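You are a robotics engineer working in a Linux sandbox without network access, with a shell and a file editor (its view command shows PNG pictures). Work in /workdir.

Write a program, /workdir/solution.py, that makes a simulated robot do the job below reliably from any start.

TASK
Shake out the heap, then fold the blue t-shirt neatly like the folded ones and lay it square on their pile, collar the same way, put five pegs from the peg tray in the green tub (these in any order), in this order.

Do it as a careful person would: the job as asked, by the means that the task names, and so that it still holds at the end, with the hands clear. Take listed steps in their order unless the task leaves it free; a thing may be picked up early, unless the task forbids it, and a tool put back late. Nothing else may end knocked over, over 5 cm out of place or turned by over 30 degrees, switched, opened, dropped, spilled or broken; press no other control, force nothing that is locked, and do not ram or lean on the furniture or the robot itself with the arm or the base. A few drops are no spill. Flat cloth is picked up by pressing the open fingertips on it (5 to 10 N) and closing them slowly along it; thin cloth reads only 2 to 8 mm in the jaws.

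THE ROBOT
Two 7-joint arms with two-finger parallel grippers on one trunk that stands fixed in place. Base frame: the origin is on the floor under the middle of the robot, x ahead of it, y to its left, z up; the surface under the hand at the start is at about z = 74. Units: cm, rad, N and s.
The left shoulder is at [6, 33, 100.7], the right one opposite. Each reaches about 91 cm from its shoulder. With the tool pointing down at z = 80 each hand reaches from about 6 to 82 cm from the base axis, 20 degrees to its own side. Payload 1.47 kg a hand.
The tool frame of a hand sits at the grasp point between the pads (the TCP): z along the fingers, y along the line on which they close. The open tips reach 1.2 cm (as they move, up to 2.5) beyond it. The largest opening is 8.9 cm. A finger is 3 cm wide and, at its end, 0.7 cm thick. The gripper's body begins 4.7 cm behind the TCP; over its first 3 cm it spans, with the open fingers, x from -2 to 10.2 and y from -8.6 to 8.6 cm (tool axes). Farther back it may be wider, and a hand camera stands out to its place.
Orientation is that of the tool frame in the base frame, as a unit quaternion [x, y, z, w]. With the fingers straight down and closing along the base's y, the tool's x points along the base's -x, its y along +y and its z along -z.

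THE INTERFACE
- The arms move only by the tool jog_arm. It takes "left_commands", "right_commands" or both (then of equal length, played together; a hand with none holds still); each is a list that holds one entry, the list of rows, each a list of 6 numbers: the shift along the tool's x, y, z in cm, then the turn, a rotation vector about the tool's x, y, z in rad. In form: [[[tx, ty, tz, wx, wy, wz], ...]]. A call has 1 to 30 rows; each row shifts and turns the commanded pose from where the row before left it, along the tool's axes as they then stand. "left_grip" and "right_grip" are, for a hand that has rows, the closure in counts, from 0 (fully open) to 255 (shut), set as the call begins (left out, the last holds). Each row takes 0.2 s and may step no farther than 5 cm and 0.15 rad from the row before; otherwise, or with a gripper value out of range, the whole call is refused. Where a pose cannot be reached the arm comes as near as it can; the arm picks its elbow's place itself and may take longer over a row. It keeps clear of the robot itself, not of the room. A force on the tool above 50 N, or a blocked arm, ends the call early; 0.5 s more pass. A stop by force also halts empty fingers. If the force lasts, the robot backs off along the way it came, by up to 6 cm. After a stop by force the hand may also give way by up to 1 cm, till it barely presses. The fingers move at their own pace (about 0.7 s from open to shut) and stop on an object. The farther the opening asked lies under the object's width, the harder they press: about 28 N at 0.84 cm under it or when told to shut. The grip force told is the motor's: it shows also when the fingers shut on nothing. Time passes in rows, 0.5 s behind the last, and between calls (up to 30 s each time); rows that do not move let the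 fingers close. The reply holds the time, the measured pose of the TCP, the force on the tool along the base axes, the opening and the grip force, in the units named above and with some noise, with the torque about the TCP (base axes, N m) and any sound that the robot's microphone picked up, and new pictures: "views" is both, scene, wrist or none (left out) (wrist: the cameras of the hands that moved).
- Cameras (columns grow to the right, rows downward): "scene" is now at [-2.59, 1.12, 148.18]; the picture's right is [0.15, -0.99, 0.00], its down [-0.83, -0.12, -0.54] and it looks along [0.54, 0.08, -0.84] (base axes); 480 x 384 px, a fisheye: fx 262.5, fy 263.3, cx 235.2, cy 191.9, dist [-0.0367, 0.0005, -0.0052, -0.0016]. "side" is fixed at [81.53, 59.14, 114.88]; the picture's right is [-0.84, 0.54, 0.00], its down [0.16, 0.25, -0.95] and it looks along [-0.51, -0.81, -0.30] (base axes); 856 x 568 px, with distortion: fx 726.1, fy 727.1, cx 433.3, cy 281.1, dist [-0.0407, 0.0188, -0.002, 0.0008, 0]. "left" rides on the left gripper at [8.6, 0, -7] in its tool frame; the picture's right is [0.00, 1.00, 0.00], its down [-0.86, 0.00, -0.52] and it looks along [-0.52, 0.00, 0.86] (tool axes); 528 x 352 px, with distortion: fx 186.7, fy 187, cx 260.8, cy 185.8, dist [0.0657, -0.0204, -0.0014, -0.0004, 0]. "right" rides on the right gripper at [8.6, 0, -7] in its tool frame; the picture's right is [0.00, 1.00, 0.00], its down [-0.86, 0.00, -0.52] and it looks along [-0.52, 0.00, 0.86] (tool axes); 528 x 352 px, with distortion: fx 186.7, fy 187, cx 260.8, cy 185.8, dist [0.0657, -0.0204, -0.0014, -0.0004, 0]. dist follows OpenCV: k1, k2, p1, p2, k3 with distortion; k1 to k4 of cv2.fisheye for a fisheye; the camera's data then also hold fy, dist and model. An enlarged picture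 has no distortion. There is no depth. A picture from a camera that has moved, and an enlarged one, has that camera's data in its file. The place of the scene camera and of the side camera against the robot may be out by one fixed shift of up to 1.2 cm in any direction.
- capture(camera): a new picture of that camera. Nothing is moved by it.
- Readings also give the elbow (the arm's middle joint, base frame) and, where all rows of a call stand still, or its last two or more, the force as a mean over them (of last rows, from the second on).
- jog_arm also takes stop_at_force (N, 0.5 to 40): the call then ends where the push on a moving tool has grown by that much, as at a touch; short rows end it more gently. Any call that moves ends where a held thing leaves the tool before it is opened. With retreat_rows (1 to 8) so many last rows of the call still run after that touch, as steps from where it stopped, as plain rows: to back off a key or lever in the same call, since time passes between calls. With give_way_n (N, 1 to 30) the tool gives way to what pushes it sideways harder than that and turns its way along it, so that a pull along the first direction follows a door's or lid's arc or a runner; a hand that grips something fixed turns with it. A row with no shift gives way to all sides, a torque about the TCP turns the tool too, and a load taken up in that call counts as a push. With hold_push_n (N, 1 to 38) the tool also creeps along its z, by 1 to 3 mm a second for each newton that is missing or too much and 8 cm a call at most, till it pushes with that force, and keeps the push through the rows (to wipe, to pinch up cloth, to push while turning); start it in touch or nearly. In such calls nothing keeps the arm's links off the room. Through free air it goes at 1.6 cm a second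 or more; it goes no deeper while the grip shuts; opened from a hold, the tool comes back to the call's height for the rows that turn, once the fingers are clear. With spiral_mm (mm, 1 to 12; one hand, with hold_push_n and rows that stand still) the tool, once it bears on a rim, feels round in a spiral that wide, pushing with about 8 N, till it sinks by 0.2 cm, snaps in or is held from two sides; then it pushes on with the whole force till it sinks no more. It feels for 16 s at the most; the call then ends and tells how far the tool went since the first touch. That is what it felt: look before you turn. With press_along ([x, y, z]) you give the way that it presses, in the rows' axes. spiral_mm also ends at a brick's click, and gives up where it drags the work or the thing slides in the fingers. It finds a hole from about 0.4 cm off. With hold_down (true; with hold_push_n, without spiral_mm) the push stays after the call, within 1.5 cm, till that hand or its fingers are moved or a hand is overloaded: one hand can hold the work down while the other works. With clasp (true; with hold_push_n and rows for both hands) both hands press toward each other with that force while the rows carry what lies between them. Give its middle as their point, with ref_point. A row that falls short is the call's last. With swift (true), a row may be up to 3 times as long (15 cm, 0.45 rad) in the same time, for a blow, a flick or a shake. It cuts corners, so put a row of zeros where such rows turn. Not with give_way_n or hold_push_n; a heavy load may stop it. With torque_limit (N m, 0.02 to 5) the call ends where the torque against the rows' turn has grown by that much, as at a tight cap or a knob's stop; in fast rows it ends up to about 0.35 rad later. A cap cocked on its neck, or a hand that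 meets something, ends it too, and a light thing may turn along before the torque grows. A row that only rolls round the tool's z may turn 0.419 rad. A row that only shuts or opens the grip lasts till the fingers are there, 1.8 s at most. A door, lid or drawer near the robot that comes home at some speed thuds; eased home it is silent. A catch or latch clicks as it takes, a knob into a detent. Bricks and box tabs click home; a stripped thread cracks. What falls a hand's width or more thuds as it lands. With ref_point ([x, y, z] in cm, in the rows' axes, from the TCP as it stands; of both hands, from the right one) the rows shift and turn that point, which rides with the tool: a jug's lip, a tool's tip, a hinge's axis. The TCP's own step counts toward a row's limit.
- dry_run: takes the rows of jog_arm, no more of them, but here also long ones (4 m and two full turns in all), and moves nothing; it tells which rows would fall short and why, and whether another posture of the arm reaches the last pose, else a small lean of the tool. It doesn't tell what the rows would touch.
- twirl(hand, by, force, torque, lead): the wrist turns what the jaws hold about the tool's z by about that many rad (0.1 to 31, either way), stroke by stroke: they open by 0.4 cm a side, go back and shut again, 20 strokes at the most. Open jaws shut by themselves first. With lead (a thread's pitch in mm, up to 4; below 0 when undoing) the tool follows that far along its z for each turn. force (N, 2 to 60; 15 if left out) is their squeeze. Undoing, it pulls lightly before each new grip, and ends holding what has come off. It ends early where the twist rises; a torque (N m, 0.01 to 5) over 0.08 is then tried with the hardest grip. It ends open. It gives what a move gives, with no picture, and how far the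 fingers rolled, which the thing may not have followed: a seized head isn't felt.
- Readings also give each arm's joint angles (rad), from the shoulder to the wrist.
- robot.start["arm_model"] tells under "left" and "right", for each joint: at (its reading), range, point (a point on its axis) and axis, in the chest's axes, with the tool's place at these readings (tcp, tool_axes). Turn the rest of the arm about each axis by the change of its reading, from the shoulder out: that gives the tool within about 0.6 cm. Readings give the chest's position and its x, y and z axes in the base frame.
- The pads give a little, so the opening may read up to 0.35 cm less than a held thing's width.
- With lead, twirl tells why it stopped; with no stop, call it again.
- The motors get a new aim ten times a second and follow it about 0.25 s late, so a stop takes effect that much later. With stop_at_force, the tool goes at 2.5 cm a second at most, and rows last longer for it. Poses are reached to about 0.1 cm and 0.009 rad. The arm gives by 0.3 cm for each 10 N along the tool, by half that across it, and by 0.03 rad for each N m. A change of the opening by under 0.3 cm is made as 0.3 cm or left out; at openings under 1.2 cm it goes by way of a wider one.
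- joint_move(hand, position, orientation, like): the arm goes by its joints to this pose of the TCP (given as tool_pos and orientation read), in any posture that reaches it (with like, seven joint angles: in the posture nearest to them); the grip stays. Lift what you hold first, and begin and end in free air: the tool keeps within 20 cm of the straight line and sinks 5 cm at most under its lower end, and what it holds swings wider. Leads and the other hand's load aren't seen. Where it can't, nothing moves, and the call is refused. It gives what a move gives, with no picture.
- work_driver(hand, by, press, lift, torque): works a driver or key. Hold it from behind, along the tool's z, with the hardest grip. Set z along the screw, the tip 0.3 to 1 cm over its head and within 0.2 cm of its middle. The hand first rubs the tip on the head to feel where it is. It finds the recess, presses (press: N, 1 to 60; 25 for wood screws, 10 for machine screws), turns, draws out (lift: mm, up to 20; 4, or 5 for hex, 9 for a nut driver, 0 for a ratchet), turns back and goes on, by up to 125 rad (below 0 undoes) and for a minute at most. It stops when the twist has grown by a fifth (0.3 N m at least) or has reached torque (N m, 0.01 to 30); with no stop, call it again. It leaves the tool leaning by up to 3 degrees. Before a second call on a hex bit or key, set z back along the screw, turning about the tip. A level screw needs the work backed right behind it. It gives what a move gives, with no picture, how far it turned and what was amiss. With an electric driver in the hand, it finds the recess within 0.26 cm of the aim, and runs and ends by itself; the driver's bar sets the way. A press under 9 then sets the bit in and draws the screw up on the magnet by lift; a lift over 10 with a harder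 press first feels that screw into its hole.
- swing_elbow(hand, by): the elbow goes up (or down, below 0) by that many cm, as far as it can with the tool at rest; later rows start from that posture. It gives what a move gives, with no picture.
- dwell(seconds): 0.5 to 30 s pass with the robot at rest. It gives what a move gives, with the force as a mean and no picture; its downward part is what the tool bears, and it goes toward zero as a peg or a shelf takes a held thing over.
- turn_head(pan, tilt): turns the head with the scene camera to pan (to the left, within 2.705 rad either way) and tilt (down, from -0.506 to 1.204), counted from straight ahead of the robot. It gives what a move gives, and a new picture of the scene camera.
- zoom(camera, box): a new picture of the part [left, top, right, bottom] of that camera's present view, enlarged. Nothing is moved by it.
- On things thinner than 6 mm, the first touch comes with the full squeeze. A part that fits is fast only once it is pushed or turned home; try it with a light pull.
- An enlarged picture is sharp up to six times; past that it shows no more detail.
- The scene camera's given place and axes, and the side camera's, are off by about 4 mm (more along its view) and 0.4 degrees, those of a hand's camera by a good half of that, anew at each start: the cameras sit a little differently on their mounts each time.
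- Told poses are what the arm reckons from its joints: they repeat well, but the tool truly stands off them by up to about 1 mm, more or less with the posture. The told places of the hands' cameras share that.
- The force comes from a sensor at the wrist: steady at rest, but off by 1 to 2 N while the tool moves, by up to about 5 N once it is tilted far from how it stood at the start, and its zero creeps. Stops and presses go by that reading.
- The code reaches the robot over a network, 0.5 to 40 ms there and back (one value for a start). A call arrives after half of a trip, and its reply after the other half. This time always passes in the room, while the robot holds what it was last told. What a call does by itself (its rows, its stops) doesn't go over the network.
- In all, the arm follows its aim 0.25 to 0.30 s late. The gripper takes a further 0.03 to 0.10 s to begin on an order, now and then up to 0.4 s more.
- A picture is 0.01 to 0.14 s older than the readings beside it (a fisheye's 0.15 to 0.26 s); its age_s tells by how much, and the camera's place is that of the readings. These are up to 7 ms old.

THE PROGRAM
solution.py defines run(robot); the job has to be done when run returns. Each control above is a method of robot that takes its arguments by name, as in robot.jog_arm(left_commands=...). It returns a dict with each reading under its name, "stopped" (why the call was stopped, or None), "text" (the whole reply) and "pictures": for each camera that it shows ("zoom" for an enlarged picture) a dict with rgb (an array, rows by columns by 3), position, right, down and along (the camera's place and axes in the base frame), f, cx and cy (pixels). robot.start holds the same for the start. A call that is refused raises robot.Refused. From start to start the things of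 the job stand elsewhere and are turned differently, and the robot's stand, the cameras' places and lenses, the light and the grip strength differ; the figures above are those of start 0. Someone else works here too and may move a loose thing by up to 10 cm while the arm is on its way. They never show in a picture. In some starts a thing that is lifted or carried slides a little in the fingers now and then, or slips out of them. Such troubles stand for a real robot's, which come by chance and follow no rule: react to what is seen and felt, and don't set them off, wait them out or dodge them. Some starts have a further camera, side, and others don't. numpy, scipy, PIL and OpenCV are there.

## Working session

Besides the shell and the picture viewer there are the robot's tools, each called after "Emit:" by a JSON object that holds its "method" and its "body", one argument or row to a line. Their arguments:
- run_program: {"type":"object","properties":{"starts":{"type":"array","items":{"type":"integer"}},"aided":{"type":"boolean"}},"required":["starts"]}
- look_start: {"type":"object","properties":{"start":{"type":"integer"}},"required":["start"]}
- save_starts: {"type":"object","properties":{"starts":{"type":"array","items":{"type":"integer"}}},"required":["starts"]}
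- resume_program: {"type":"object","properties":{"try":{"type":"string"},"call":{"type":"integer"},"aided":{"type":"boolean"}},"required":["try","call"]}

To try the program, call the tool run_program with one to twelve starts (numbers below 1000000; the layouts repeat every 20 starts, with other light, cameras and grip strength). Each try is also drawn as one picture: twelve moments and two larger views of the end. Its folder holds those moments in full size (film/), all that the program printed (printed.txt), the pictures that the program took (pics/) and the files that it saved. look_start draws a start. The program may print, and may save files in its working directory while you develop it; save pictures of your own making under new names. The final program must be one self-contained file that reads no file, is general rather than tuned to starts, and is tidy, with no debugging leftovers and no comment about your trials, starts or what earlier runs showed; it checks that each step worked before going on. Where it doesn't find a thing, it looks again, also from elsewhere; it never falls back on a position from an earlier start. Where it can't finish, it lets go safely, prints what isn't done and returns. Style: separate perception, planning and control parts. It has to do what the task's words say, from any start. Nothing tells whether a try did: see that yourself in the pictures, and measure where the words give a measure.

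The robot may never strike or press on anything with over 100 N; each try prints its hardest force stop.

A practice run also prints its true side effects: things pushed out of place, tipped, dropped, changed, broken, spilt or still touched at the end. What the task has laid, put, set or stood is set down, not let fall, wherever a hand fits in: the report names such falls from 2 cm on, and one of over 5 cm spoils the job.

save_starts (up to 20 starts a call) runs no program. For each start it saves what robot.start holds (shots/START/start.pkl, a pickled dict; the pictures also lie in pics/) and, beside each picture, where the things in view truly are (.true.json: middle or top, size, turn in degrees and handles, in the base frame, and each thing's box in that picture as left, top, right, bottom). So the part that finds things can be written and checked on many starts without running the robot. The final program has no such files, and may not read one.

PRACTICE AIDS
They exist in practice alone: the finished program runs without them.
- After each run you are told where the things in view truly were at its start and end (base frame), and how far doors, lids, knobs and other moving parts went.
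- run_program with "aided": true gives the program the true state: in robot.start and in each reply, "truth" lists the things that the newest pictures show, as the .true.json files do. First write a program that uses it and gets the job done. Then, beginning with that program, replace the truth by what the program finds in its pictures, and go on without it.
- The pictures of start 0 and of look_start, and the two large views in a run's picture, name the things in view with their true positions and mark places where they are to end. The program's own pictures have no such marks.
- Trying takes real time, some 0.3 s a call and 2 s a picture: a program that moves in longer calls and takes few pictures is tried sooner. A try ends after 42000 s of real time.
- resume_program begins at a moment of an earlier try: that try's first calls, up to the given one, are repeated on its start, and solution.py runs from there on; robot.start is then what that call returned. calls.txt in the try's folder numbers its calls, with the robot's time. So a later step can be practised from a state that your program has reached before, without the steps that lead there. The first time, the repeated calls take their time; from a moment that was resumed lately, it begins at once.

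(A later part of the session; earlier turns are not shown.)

Emit:
{"method": "run_program", "body": {
  "starts": [8,9,10,11,12,13,14,15,16,17,18,19],
  "aided": true
}}

```text
start 8: the program ran to its end; ended at 88 s after 71 calls; force stops 0; side effects: ts linen was pushed out of place; picture: runs/031_start8/film.png
truly, at the start (base frame, cm): blue t-shirt middle [56.3, 10.2, 78.4], its own corners (two of the hem, then the upper outer ends) [[65.8, 11.1, 74.5], [55.3, 8.3, 74.2], [64.3, 22.8, 75.1], [63.3, 4.2, 74.1]], the middle of its top edge [45.4, 13.3, 74.5], 12% lying open; peg middle [41.1, -33.0, 75.3], turned -88.0 degrees; tub top [59.4, -32.5, 74.4], turned -83.0 degrees; peg middle [40.4, -29.0, 75.3], turned -95.0 degrees; peg middle [39.7, -25.0, 75.3], turned -86.0 degrees; peg middle [40.2, -41.0, 75.3], turned -89.0 degrees; peg middle [39.5, -37.0, 75.3], turned -96.0 degrees; peg tray middle [40.3, -33.0, 74.6], turned -91.0 degrees; green tub middle [59.4, -32.5, 77.0], turned -83.0 degrees
truly, at the end (base frame, cm): blue t-shirt middle [56.3, 10.2, 78.4], its own corners (two of the hem, then the upper outer ends) [[65.8, 11.1, 74.5], [55.3, 8.3, 74.2], [64.3, 22.8, 75.1], [63.3, 4.2, 74.1]], the middle of its top edge [45.4, 13.3, 74.5], 12% lying open; peg middle [41.1, -33.0, 75.3], turned -88.0 degrees; tub top [59.4, -32.5, 74.4], turned -83.0 degrees; peg middle [40.4, -29.0, 75.3], turned -95.0 degrees; peg middle [39.7, -25.0, 75.3], turned -86.0 degrees; peg middle [40.2, -41.0, 75.3], turned -89.0 degrees; peg middle [39.5, -37.0, 75.3], turned -96.0 degrees; folded t-shirt middle [45.8, 47.4, 77.4], turned -10.0 degrees; folded t-shirt middle [46.2, 48.5, 75.4], turned -11.0 degrees; linen tray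 middle [45.8, 47.8, 74.6], turned -10.0 degrees; peg tray middle [40.3, -33.0, 74.6], turned -91.0 degrees; green tub middle [59.4, -32.5, 77.0], turned -83.0 degrees

start 9: the program ran to its end; ended at 96 s after 71 calls; force stops 0; side effects: ts linen was pushed out of place; picture: runs/031_start9/film.png
truly, at the start (base frame, cm): blue t-shirt middle [56.3, 15.2, 78.4], its own corners (two of the hem, then the upper outer ends) [[65.8, 16.1, 74.5], [55.3, 13.3, 74.2], [64.3, 27.8, 75.1], [63.3, 9.2, 74.1]], the middle of its top edge [45.4, 18.3, 74.5], 12% lying open; peg middle [39.9, -36.3, 75.3], turned -76.0 degrees; tub top [56.7, -28.6, 74.4], turned -89.0 degrees; peg middle [39.0, -28.3, 75.3], turned -75.0 degrees; peg middle [37.4, -24.6, 75.3], turned -82.0 degrees; peg middle [38.2, -32.6, 75.3], turned -83.0 degrees; peg middle [35.8, -20.8, 75.3], turned -73.0 degrees; peg tray middle [38.2, -28.5, 74.6], turned -78.0 degrees; green tub middle [56.7, -28.6, 77.0], turned -89.0 degrees
truly, at the end (base frame, cm): blue t-shirt middle [56.3, 15.2, 78.4], its own corners (two of the hem, then the upper outer ends) [[65.8, 16.1, 74.5], [55.3, 13.3, 74.2], [64.3, 27.8, 75.1], [63.3, 9.2, 74.1]], the middle of its top edge [45.4, 18.3, 74.5], 12% lying open; peg middle [39.9, -36.3, 75.3], turned -76.0 degrees; tub top [56.7, -28.6, 74.4], turned -89.0 degrees; peg middle [39.0, -28.3, 75.3], turned -75.0 degrees; peg middle [37.4, -24.6, 75.3], turned -82.0 degrees; peg middle [38.2, -32.6, 75.3], turned -83.0 degrees; peg middle [35.8, -20.8, 75.3], turned -73.0 degrees; folded t-shirt middle [45.9, 54.9, 77.4], turned -18.0 degrees; folded t-shirt middle [45.4, 55.8, 75.4], turned -19.0 degrees; linen tray middle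 [46.1, 55.3, 74.6], turned -19.0 degrees; peg tray middle [38.2, -28.5, 74.6], turned -78.0 degrees; green tub middle [56.7, -28.6, 77.0], turned -89.0 degrees

start 10: the program ran to its end; ended at 91 s after 65 calls; force stops 0; side effects: ts linen was pushed out of place; picture: runs/031_start10/film.png
truly, at the start (base frame, cm): blue t-shirt middle [49.7, 14.7, 78.4], its own corners (two of the hem, then the upper outer ends) [[40.2, 13.8, 74.5], [50.7, 16.5, 74.2], [41.7, 2.0, 75.1], [42.7, 20.6, 74.1]], the middle of its top edge [60.6, 11.5, 74.5], 12% lying open; peg middle [34.1, -40.5, 75.3], turned -90.0 degrees; tub top [52.4, -30.8, 74.4], turned -91.0 degrees; peg middle [35.2, -32.5, 75.3], turned -89.0 degrees; peg middle [33.4, -36.5, 75.3], turned -97.0 degrees; peg middle [34.6, -28.5, 75.3], turned -96.0 degrees; peg middle [33.9, -24.5, 75.3], turned -87.0 degrees; green tub middle [52.4, -30.8, 77.0], turned -91.0 degrees; peg tray middle [34.4, -32.5, 74.6], turned -92.0 degrees
truly, at the end (base frame, cm): blue t-shirt middle [49.7, 14.7, 78.4], its own corners (two of the hem, then the upper outer ends) [[40.2, 13.8, 74.5], [50.7, 16.5, 74.2], [41.7, 2.0, 75.1], [42.7, 20.6, 74.1]], the middle of its top edge [60.6, 11.5, 74.5], 12% lying open; peg middle [34.1, -40.5, 75.3], turned -90.0 degrees; tub top [52.4, -30.8, 74.4], turned -91.0 degrees; peg middle [35.2, -32.5, 75.3], turned -89.0 degrees; peg middle [33.4, -36.5, 75.3], turned -97.0 degrees; peg middle [34.6, -28.5, 75.3], turned -96.0 degrees; peg middle [33.9, -24.5, 75.3], turned -87.0 degrees; linen tray middle [52.9, 55.2, 74.6], turned -59.0 degrees; folded t-shirt middle [52.2, 56.7, 75.4], turned -59.0 degrees; folded t-shirt middle [50.6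, 58.8, 77.4], turned -59.0 degrees; green tub middle [52.4, -30.8, 77.0], turned -91.0 degrees; peg tray middle [34.4, -32.5, 74.6], turned -92.0 degrees

start 11: the program ran to its end; ended at 41 s after 32 calls; force stops 0; side effects: ts linen is still touched; picture: runs/031_start11/film.png
truly, at the start (base frame, cm): blue t-shirt middle [54.7, 4.7, 78.4], its own corners (two of the hem, then the upper outer ends) [[45.2, 3.8, 74.5], [55.7, 6.5, 74.2], [46.7, -8.0, 75.1], [47.7, 10.7, 74.1]], the middle of its top edge [65.6, 1.5, 74.5], 12% lying open; peg middle [36.7, -58.8, 75.3], turned 89.0 degrees; tub top [55.1, -38.9, 74.4], turned -87.0 degrees; peg middle [37.9, -46.9, 75.3], turned 79.0 degrees; peg middle [36.3, -54.8, 75.3], turned 80.0 degrees; peg middle [35.9, -50.7, 75.3], turned 87.0 degrees; peg middle [37.5, -42.8, 75.3], turned 86.0 degrees; peg tray middle [36.7, -50.8, 74.6], turned 84.0 degrees; green tub middle [55.1, -38.9, 77.0], turned -87.0 degrees
truly, at the end (base frame, cm): blue t-shirt middle [54.7, 4.7, 78.4], its own corners (two of the hem, then the upper outer ends) [[45.2, 3.8, 74.5], [55.7, 6.5, 74.2], [46.7, -8.0, 75.1], [47.7, 10.7, 74.1]], the middle of its top edge [65.6, 1.5, 74.5], 12% lying open; peg middle [36.7, -58.8, 75.3], turned 89.0 degrees; tub top [55.1, -38.9, 74.4], turned -87.0 degrees; peg middle [37.9, -46.9, 75.3], turned 79.0 degrees; peg middle [36.3, -54.8, 75.3], turned 80.0 degrees; peg middle [35.9, -50.7, 75.3], turned 87.0 degrees; peg middle [37.5, -42.8, 75.3], turned 86.0 degrees; folded t-shirt middle [59.4, 44.8, 77.4], turned -56.0 degrees; linen tray middle [59.9, 44.9, 74.6], turned -57.0 degrees; folded t-shirt middle [59.8, 44.6, 75.4], turned -57.0 degrees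; green tub middle [55.1, -38.9, 77.0], turned -87.0 degrees; peg tray middle [36.7, -50.8, 74.6], turned 84.0 degrees

start 12: the program ran to its end; ended at 41 s after 32 calls; force stops 1, the hardest at 66 N; side effects: ts linen was pushed out of place; picture: runs/031_start12/film.png
truly, at the start (base frame, cm): blue t-shirt middle [54.7, 19.7, 78.4], its own corners (two of the hem, then the upper outer ends) [[45.2, 18.8, 74.5], [55.7, 21.5, 74.2], [46.7, 7.0, 75.1], [47.7, 25.7, 74.1]], the middle of its top edge [65.6, 16.5, 74.5], 12% lying open; peg middle [37.8, -31.8, 75.3], turned -101.0 degrees; tub top [56.6, -24.1, 74.4], turned -91.0 degrees; peg middle [38.2, -35.9, 75.3], turned -94.0 degrees; peg middle [39.9, -28.0, 75.3], turned -93.0 degrees; peg middle [39.5, -24.0, 75.3], turned -100.0 degrees; peg middle [39.1, -19.9, 75.3], turned -91.0 degrees; peg tray middle [39.1, -27.9, 74.6], turned -96.0 degrees; green tub middle [56.6, -24.1, 77.0], turned -91.0 degrees
truly, at the end (base frame, cm): blue t-shirt middle [54.7, 19.7, 78.4], its own corners (two of the hem, then the upper outer ends) [[45.2, 18.8, 74.5], [55.7, 21.5, 74.2], [46.7, 7.0, 75.1], [47.7, 25.7, 74.1]], the middle of its top edge [65.6, 16.5, 74.5], 12% lying open; peg middle [37.8, -31.8, 75.3], turned -101.0 degrees; tub top [56.6, -24.1, 74.4], turned -91.0 degrees; peg middle [38.2, -35.9, 75.3], turned -94.0 degrees; peg middle [39.9, -28.0, 75.3], turned -93.0 degrees; peg middle [39.5, -24.0, 75.3], turned -100.0 degrees; peg middle [39.1, -19.9, 75.3], turned -91.0 degrees; linen tray middle [58.0, 61.2, 74.6], turned -65.0 degrees; folded t-shirt middle [57.6, 61.8, 75.4], turned -64.0 degrees; folded t-shirt middle [56.5, 63.0, 77.4], turned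 -62.0 degrees; peg tray middle [39.1, -27.9, 74.6], turned -96.0 degrees; green tub middle [56.6, -24.1, 77.0], turned -91.0 degrees

start 13: the program ran to its end; ended at 42 s after 34 calls; force stops 0; side effects: ts linen was pushed out of place; picture: runs/031_start13/film.png
truly, at the start (base frame, cm): blue t-shirt middle [54.7, 9.7, 78.4], its own corners (two of the hem, then the upper outer ends) [[45.2, 8.8, 74.5], [55.7, 11.5, 74.2], [46.7, -3.0, 75.1], [47.7, 15.7, 74.1]], the middle of its top edge [65.6, 6.5, 74.5], 12% lying open; peg middle [40.9, -22.3, 75.3], turned 77.0 degrees; tub top [57.7, -32.7, 74.4], turned -94.0 degrees; peg middle [38.1, -29.9, 75.3], turned 78.0 degrees; peg middle [37.7, -38.0, 75.3], turned 80.0 degrees; peg middle [37.9, -34.0, 75.3], turned 71.0 degrees; peg middle [40.7, -26.4, 75.3], turned 70.0 degrees; peg tray middle [38.9, -30.1, 74.6], turned 75.0 degrees; green tub middle [57.7, -32.7, 77.0], turned -94.0 degrees
truly, at the end (base frame, cm): blue t-shirt middle [54.7, 9.7, 78.4], its own corners (two of the hem, then the upper outer ends) [[45.2, 8.8, 74.5], [55.7, 11.5, 74.2], [46.7, -3.0, 75.1], [47.7, 15.7, 74.1]], the middle of its top edge [65.6, 6.5, 74.5], 12% lying open; peg middle [40.9, -22.3, 75.3], turned 77.0 degrees; tub top [57.7, -32.7, 74.4], turned -94.0 degrees; peg middle [38.1, -29.9, 75.3], turned 78.0 degrees; peg middle [37.7, -38.0, 75.3], turned 80.0 degrees; peg middle [37.9, -34.0, 75.3], turned 71.0 degrees; peg middle [40.7, -26.4, 75.3], turned 70.0 degrees; linen tray middle [58.1, 50.2, 74.6], turned -59.0 degrees; folded t-shirt middle [57.3, 50.9, 75.4], turned -59.0 degrees; folded t-shirt middle [56.0, 52.3, 77.4], turned -57.0 degrees; peg tray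 middle [38.9, -30.1, 74.6], turned 75.0 degrees; green tub middle [57.7, -32.7, 77.0], turned -94.0 degrees

start 14: the program ran to its end; ended at 43 s after 32 calls; force stops 0; side effects: ts linen was pushed out of place; picture: runs/031_start14/film.png
truly, at the start (base frame, cm): blue t-shirt middle [56.3, 15.2, 78.4], its own corners (two of the hem, then the upper outer ends) [[65.8, 16.1, 74.5], [55.3, 13.3, 74.2], [64.3, 27.8, 75.1], [63.3, 9.2, 74.1]], the middle of its top edge [45.4, 18.3, 74.5], 12% lying open; peg middle [35.3, -25.1, 75.3], turned -98.0 degrees; tub top [53.9, -26.2, 74.4], turned -70.0 degrees; peg middle [36.4, -17.1, 75.3], turned -97.0 degrees; peg middle [37.0, -21.1, 75.3], turned -90.0 degrees; peg middle [35.8, -13.1, 75.3], turned -88.0 degrees; peg middle [35.9, -29.1, 75.3], turned -91.0 degrees; peg tray middle [36.2, -21.1, 74.6], turned -93.0 degrees; green tub middle [53.9, -26.2, 77.0], turned -70.0 degrees
truly, at the end (base frame, cm): blue t-shirt middle [56.3, 15.2, 78.4], its own corners (two of the hem, then the upper outer ends) [[65.8, 16.1, 74.5], [55.3, 13.3, 74.2], [64.3, 27.8, 75.1], [63.3, 9.2, 74.1]], the middle of its top edge [45.4, 18.3, 74.5], 12% lying open; peg middle [35.3, -25.1, 75.3], turned -98.0 degrees; tub top [53.9, -26.2, 74.4], turned -70.0 degrees; peg middle [36.4, -17.1, 75.3], turned -97.0 degrees; peg middle [37.0, -21.1, 75.3], turned -90.0 degrees; peg middle [35.8, -13.1, 75.3], turned -88.0 degrees; peg middle [35.9, -29.1, 75.3], turned -91.0 degrees; linen tray middle [59.7, 60.6, 74.6], turned -61.0 degrees; folded t-shirt middle [59.1, 61.2, 75.4], turned -61.0 degrees; folded t-shirt middle [57.9, 62.5, 77.4], turned -60.0 degrees; green tub middle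 [53.9, -26.2, 77.0], turned -70.0 degrees; peg tray middle [36.2, -21.1, 74.6], turned -93.0 degrees

start 15: the program ran to its end; ended at 51 s after 38 calls; force stops 1, the hardest at 52 N; side effects: ts linen is still touched; picture: runs/031_start15/film.png
truly, at the start (base frame, cm): blue t-shirt middle [54.7, 19.7, 78.4], its own corners (two of the hem, then the upper outer ends) [[45.2, 18.8, 74.5], [55.7, 21.5, 74.2], [46.7, 7.0, 75.1], [47.7, 25.7, 74.1]], the middle of its top edge [65.6, 16.5, 74.5], 12% lying open; peg middle [36.2, -42.1, 75.3], turned 85.0 degrees; tub top [55.6, -23.3, 74.4], turned -104.0 degrees; peg middle [36.0, -33.9, 75.3], turned 83.0 degrees; peg middle [38.2, -26.2, 75.3], turned 82.0 degrees; peg middle [38.3, -30.3, 75.3], turned 75.0 degrees; peg middle [36.1, -38.0, 75.3], turned 76.0 degrees; peg tray middle [36.8, -34.1, 74.6], turned 80.0 degrees; green tub middle [55.6, -23.3, 77.0], turned -104.0 degrees
truly, at the end (base frame, cm): blue t-shirt middle [54.7, 19.7, 78.4], its own corners (two of the hem, then the upper outer ends) [[45.2, 18.8, 74.5], [55.7, 21.5, 74.2], [46.7, 7.0, 75.1], [47.7, 25.7, 74.1]], the middle of its top edge [65.6, 16.5, 74.5], 12% lying open; peg middle [36.2, -42.1, 75.3], turned 85.0 degrees; tub top [55.6, -23.3, 74.4], turned -104.0 degrees; peg middle [36.0, -33.9, 75.3], turned 83.0 degrees; peg middle [38.2, -26.2, 75.3], turned 82.0 degrees; peg middle [38.3, -30.3, 75.3], turned 75.0 degrees; peg middle [36.1, -38.0, 75.3], turned 76.0 degrees; linen tray middle [51.0, 65.5, 74.6], turned -83.0 degrees; folded t-shirt middle [50.6, 65.4, 77.4], turned -82.0 degrees; folded t-shirt middle [51.6, 66.5, 75.4], turned -83.0 degrees; peg tray middle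 [36.8, -34.1, 74.6], turned 80.0 degrees; green tub middle [55.6, -23.3, 77.0], turned -104.0 degrees

start 16: the program ran to its end; ended at 56 s after 52 calls; force stops 0; side effects: ts linen was pushed out of place; picture: runs/031_start16/film.png
truly, at the start (base frame, cm): blue t-shirt middle [49.7, 9.7, 78.4], its own corners (two of the hem, then the upper outer ends) [[40.2, 8.8, 74.5], [50.7, 11.5, 74.2], [41.7, -3.0, 75.1], [42.7, 15.6, 74.1]], the middle of its top edge [60.6, 6.5, 74.5], 12% lying open; peg middle [35.8, -23.8, 75.3], turned 70.0 degrees; tub top [52.9, -31.2, 74.4], turned -84.0 degrees; peg middle [31.3, -35.0, 75.3], turned 64.0 degrees; peg middle [32.1, -31.0, 75.3], turned 71.0 degrees; peg middle [30.6, -39.0, 75.3], turned 73.0 degrees; peg middle [35.0, -27.9, 75.3], turned 63.0 degrees; green tub middle [52.9, -31.2, 77.0], turned -84.0 degrees; peg tray middle [32.8, -31.3, 74.6], turned 68.0 degrees
truly, at the end (base frame, cm): blue t-shirt middle [49.7, 9.7, 78.4], its own corners (two of the hem, then the upper outer ends) [[40.2, 8.8, 74.5], [50.7, 11.5, 74.2], [41.7, -3.0, 75.1], [42.7, 15.6, 74.1]], the middle of its top edge [60.6, 6.5, 74.5], 12% lying open; peg middle [35.8, -23.8, 75.3], turned 70.0 degrees; tub top [52.9, -31.2, 74.4], turned -84.0 degrees; peg middle [31.3, -35.0, 75.3], turned 64.0 degrees; peg middle [32.1, -31.0, 75.3], turned 71.0 degrees; peg middle [30.6, -39.0, 75.3], turned 73.0 degrees; peg middle [35.0, -27.9, 75.3], turned 63.0 degrees; green tub middle [52.9, -31.2, 77.0], turned -84.0 degrees; folded t-shirt middle [44.4, 40.4, 77.4], turned 0.0 degrees; peg tray middle [32.8, -31.3, 74.6], turned 68.0 degrees; folded t-shirt middle [44.4, 41.7, 75.4], turned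 -1.0 degrees; linen tray middle [44.5, 40.8, 74.6], turned 0.0 degrees

start 17: the program ran to its end; ended at 54 s after 54 calls; force stops 0; side effects: ts linen was pushed out of place; picture: runs/031_start17/film.png
truly, at the start (base frame, cm): blue t-shirt middle [51.3, 15.1, 78.4], its own corners (two of the hem, then the upper outer ends) [[60.8, 16.0, 74.5], [50.3, 13.3, 74.2], [59.3, 27.8, 75.1], [58.3, 9.2, 74.1]], the middle of its top edge [40.4, 18.3, 74.5], 12% lying open; peg middle [34.7, -27.2, 75.3], turned -81.0 degrees; tub top [54.0, -22.9, 74.4], turned -84.0 degrees; peg middle [32.3, -19.4, 75.3], turned -79.0 degrees; peg middle [34.7, -35.2, 75.3], turned -82.0 degrees; peg middle [33.5, -31.3, 75.3], turned -89.0 degrees; peg middle [33.5, -23.3, 75.3], turned -88.0 degrees; green tub middle [54.0, -22.9, 77.0], turned -84.0 degrees; peg tray middle [33.9, -27.3, 74.6], turned -84.0 degrees
truly, at the end (base frame, cm): blue t-shirt middle [51.3, 15.2, 78.4], its own corners (two of the hem, then the upper outer ends) [[60.8, 16.0, 74.5], [50.3, 13.3, 74.2], [59.3, 27.7, 75.2], [58.3, 9.2, 74.1]], the middle of its top edge [40.4, 18.3, 74.5], 12% lying open; peg middle [34.7, -27.2, 75.3], turned -81.0 degrees; tub top [54.0, -22.9, 74.4], turned -84.0 degrees; peg middle [32.3, -19.4, 75.3], turned -79.0 degrees; peg middle [34.7, -35.2, 75.3], turned -82.0 degrees; peg middle [33.5, -31.3, 75.3], turned -89.0 degrees; peg middle [33.5, -23.3, 75.3], turned -88.0 degrees; folded t-shirt middle [44.5, 49.3, 77.4], turned -2.0 degrees; peg tray middle [33.9, -27.3, 74.6], turned -84.0 degrees; green tub middle [54.0, -22.9, 77.0], turned -84.0 degrees; folded t-shirt middle [44.6, 50.6, 75.4], turned -3.0 degrees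; linen tray middle [44.5, 49.7, 74.6], turned -2.0 degrees

start 18: the program ran to its end; ended at 91 s after 65 calls; force stops 0; side effects: ts linen was pushed out of place; picture: runs/031_start18/film.png
truly, at the start (base frame, cm): blue t-shirt middle [49.7, 14.7, 78.4], its own corners (two of the hem, then the upper outer ends) [[40.2, 13.8, 74.5], [50.7, 16.5, 74.2], [41.7, 2.0, 75.1], [42.7, 20.6, 74.1]], the middle of its top edge [60.6, 11.5, 74.5], 12% lying open; peg middle [30.2, -30.6, 75.3], turned 112.0 degrees; tub top [53.0, -32.7, 74.4], turned -97.0 degrees; peg middle [32.3, -34.1, 75.3], turned 105.0 degrees; peg middle [32.1, -38.4, 75.3], turned 113.0 degrees; peg middle [34.2, -41.9, 75.3], turned 106.0 degrees; peg middle [36.3, -45.4, 75.3], turned 115.0 degrees; peg tray middle [32.9, -38.1, 74.6], turned 110.0 degrees; green tub middle [53.0, -32.7, 77.0], turned -97.0 degrees
truly, at the end (base frame, cm): blue t-shirt middle [49.7, 14.7, 78.4], its own corners (two of the hem, then the upper outer ends) [[40.2, 13.8, 74.5], [50.7, 16.5, 74.2], [41.7, 2.0, 75.1], [42.7, 20.6, 74.1]], the middle of its top edge [60.6, 11.5, 74.5], 12% lying open; peg middle [30.2, -30.6, 75.3], turned 112.0 degrees; tub top [53.0, -32.7, 74.4], turned -97.0 degrees; peg middle [32.3, -34.1, 75.3], turned 105.0 degrees; peg middle [32.1, -38.4, 75.3], turned 113.0 degrees; peg middle [34.2, -41.9, 75.3], turned 106.0 degrees; peg middle [36.3, -45.4, 75.3], turned 115.0 degrees; folded t-shirt middle [44.8, 48.5, 77.4], turned -7.0 degrees; folded t-shirt middle [45.5, 49.7, 75.4], turned -7.0 degrees; linen tray middle [44.8, 48.9, 74.6], turned -7.0 degrees; green tub middle [53.0, -32.7, 77.0], turned -97.0 degrees; peg tray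 middle [32.9, -38.1, 74.6], turned 110.0 degrees

start 19: the program ran to its end; ended at 42 s after 32 calls; force stops 0; side effects: ts linen was pushed out of place; ts pile is still touched; picture: runs/031_start19/film.png
truly, at the start (base frame, cm): blue t-shirt middle [49.7, 14.7, 78.4], its own corners (two of the hem, then the upper outer ends) [[40.2, 13.8, 74.5], [50.7, 16.5, 74.2], [41.7, 2.0, 75.1], [42.7, 20.6, 74.1]], the middle of its top edge [60.6, 11.5, 74.5], 12% lying open; peg middle [31.3, -35.7, 75.3], turned -92.0 degrees; tub top [48.8, -32.5, 74.4], turned -94.0 degrees; peg middle [32.7, -31.7, 75.3], turned -84.0 degrees; peg middle [32.3, -39.7, 75.3], turned -85.0 degrees; peg middle [31.7, -27.7, 75.3], turned -91.0 degrees; peg middle [30.7, -23.8, 75.3], turned -82.0 degrees; peg tray middle [31.9, -31.7, 74.6], turned -87.0 degrees; green tub middle [48.8, -32.5, 77.0], turned -94.0 degrees
truly, at the end (base frame, cm): blue t-shirt middle [49.7, 14.7, 78.4], its own corners (two of the hem, then the upper outer ends) [[40.2, 13.8, 74.5], [50.7, 16.5, 74.2], [41.7, 2.0, 75.1], [42.7, 20.6, 74.1]], the middle of its top edge [60.6, 11.5, 74.5], 12% lying open; peg middle [31.3, -35.7, 75.3], turned -92.0 degrees; tub top [48.8, -32.5, 74.4], turned -94.0 degrees; peg middle [32.7, -31.7, 75.3], turned -84.0 degrees; peg middle [32.3, -39.7, 75.3], turned -85.0 degrees; peg middle [31.7, -27.7, 75.3], turned -91.0 degrees; peg middle [30.7, -23.8, 75.3], turned -82.0 degrees; linen tray middle [55.3, 54.2, 74.6], turned -49.0 degrees; folded t-shirt middle [54.2, 55.4, 75.4], turned -47.0 degrees; folded t-shirt middle [53.1, 56.2, 77.5], turned -44.0 degrees; green tub middle [48.8, -32.5, 77.0], turned -94.0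 degrees; peg tray middle [31.9, -31.7, 74.6], turned -87.0 degrees
```

```bash
cd /workdir; ls; ls runs | tail -30; wc -l dev/src/*.py; diff tmp/full.py solution.py
```

```text
__pycache__
dev
pics
runs
shots
solution.py
start0
tmp
029_start16
029_start17
029_start18
029_start19
029_start8
029_start9
030_start10
030_start11
030_start12
030_start13
030_start14
030_start15
030_start16
030_start17
030_start18
030_start19
030_start8
030_start9
031_start10
031_start11
031_start12
031_start13
031_start14
031_start15
031_start16
031_start17
031_start18
031_start19
031_start8
031_start9
  142 dev/src/a_head.py
  121 dev/src/b_cam.py
  273 dev/src/c_see.py
  273 dev/src/d_plan.py
  247 dev/src/e_ctl.py
  626 dev/src/f_job.py
 1682 total
1682a1683,1703
> 
> def run(robot):
>     job = Job(robot); arms = job.arms
>     try:
>         job.survey(); room = job.room
>         def true(tag):
>             arms.call('capture', camera='scene')
>             log('   TRUE', tag, [(t['name'], t['centre'], t.get('yaw')) for t in arms.reply.get('truth', []) if 'folded' in t['name'] or 'linen' in t['name']])
>         cloth = job.see(wide=True); log('heap left', cloth.points[:, 1].max())
>         lane = plan_lane(room); want = lane.origin[1] - max(plan_slide(room, lane), 0) + 14
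>         cloth.points = np.array([[40, max(want, cloth.points[:, 1].max() - 1)]]); log('limit', cloth.points, 'wanted', want)
>         true('before'); job.bring_pile(cloth); log('way', job.tray_way); arms.park(); true('brought')
>         base = Frame((47, want - 26.5), 0); places = {'left': -8.5, 'right': 15}
>         arms.take_posture({hand: goal for hand, goal in along_edge(base, places, 0, TABLE + 15).items()})
>         arms.move(along_edge(base, places, 2, TABLE + 11), along_edge(Frame(base.at(-2, 11), -0.3), places, 0, TABLE + 25),
>                   along_edge(Frame((46, base.origin[1] + 22), -1), places, 0, TABLE + 47, 0.15), step=2)
>         arms.note('packet hang'); job.lay_on_pile(places, 3.1, 0); log('   joints', arms.state['right_joint angles']); job.record('released')
>         job.return_tray(); true('returned')
>     except Exception:
>         import traceback; log(traceback.format_exc())
>     arms.note('end')
```

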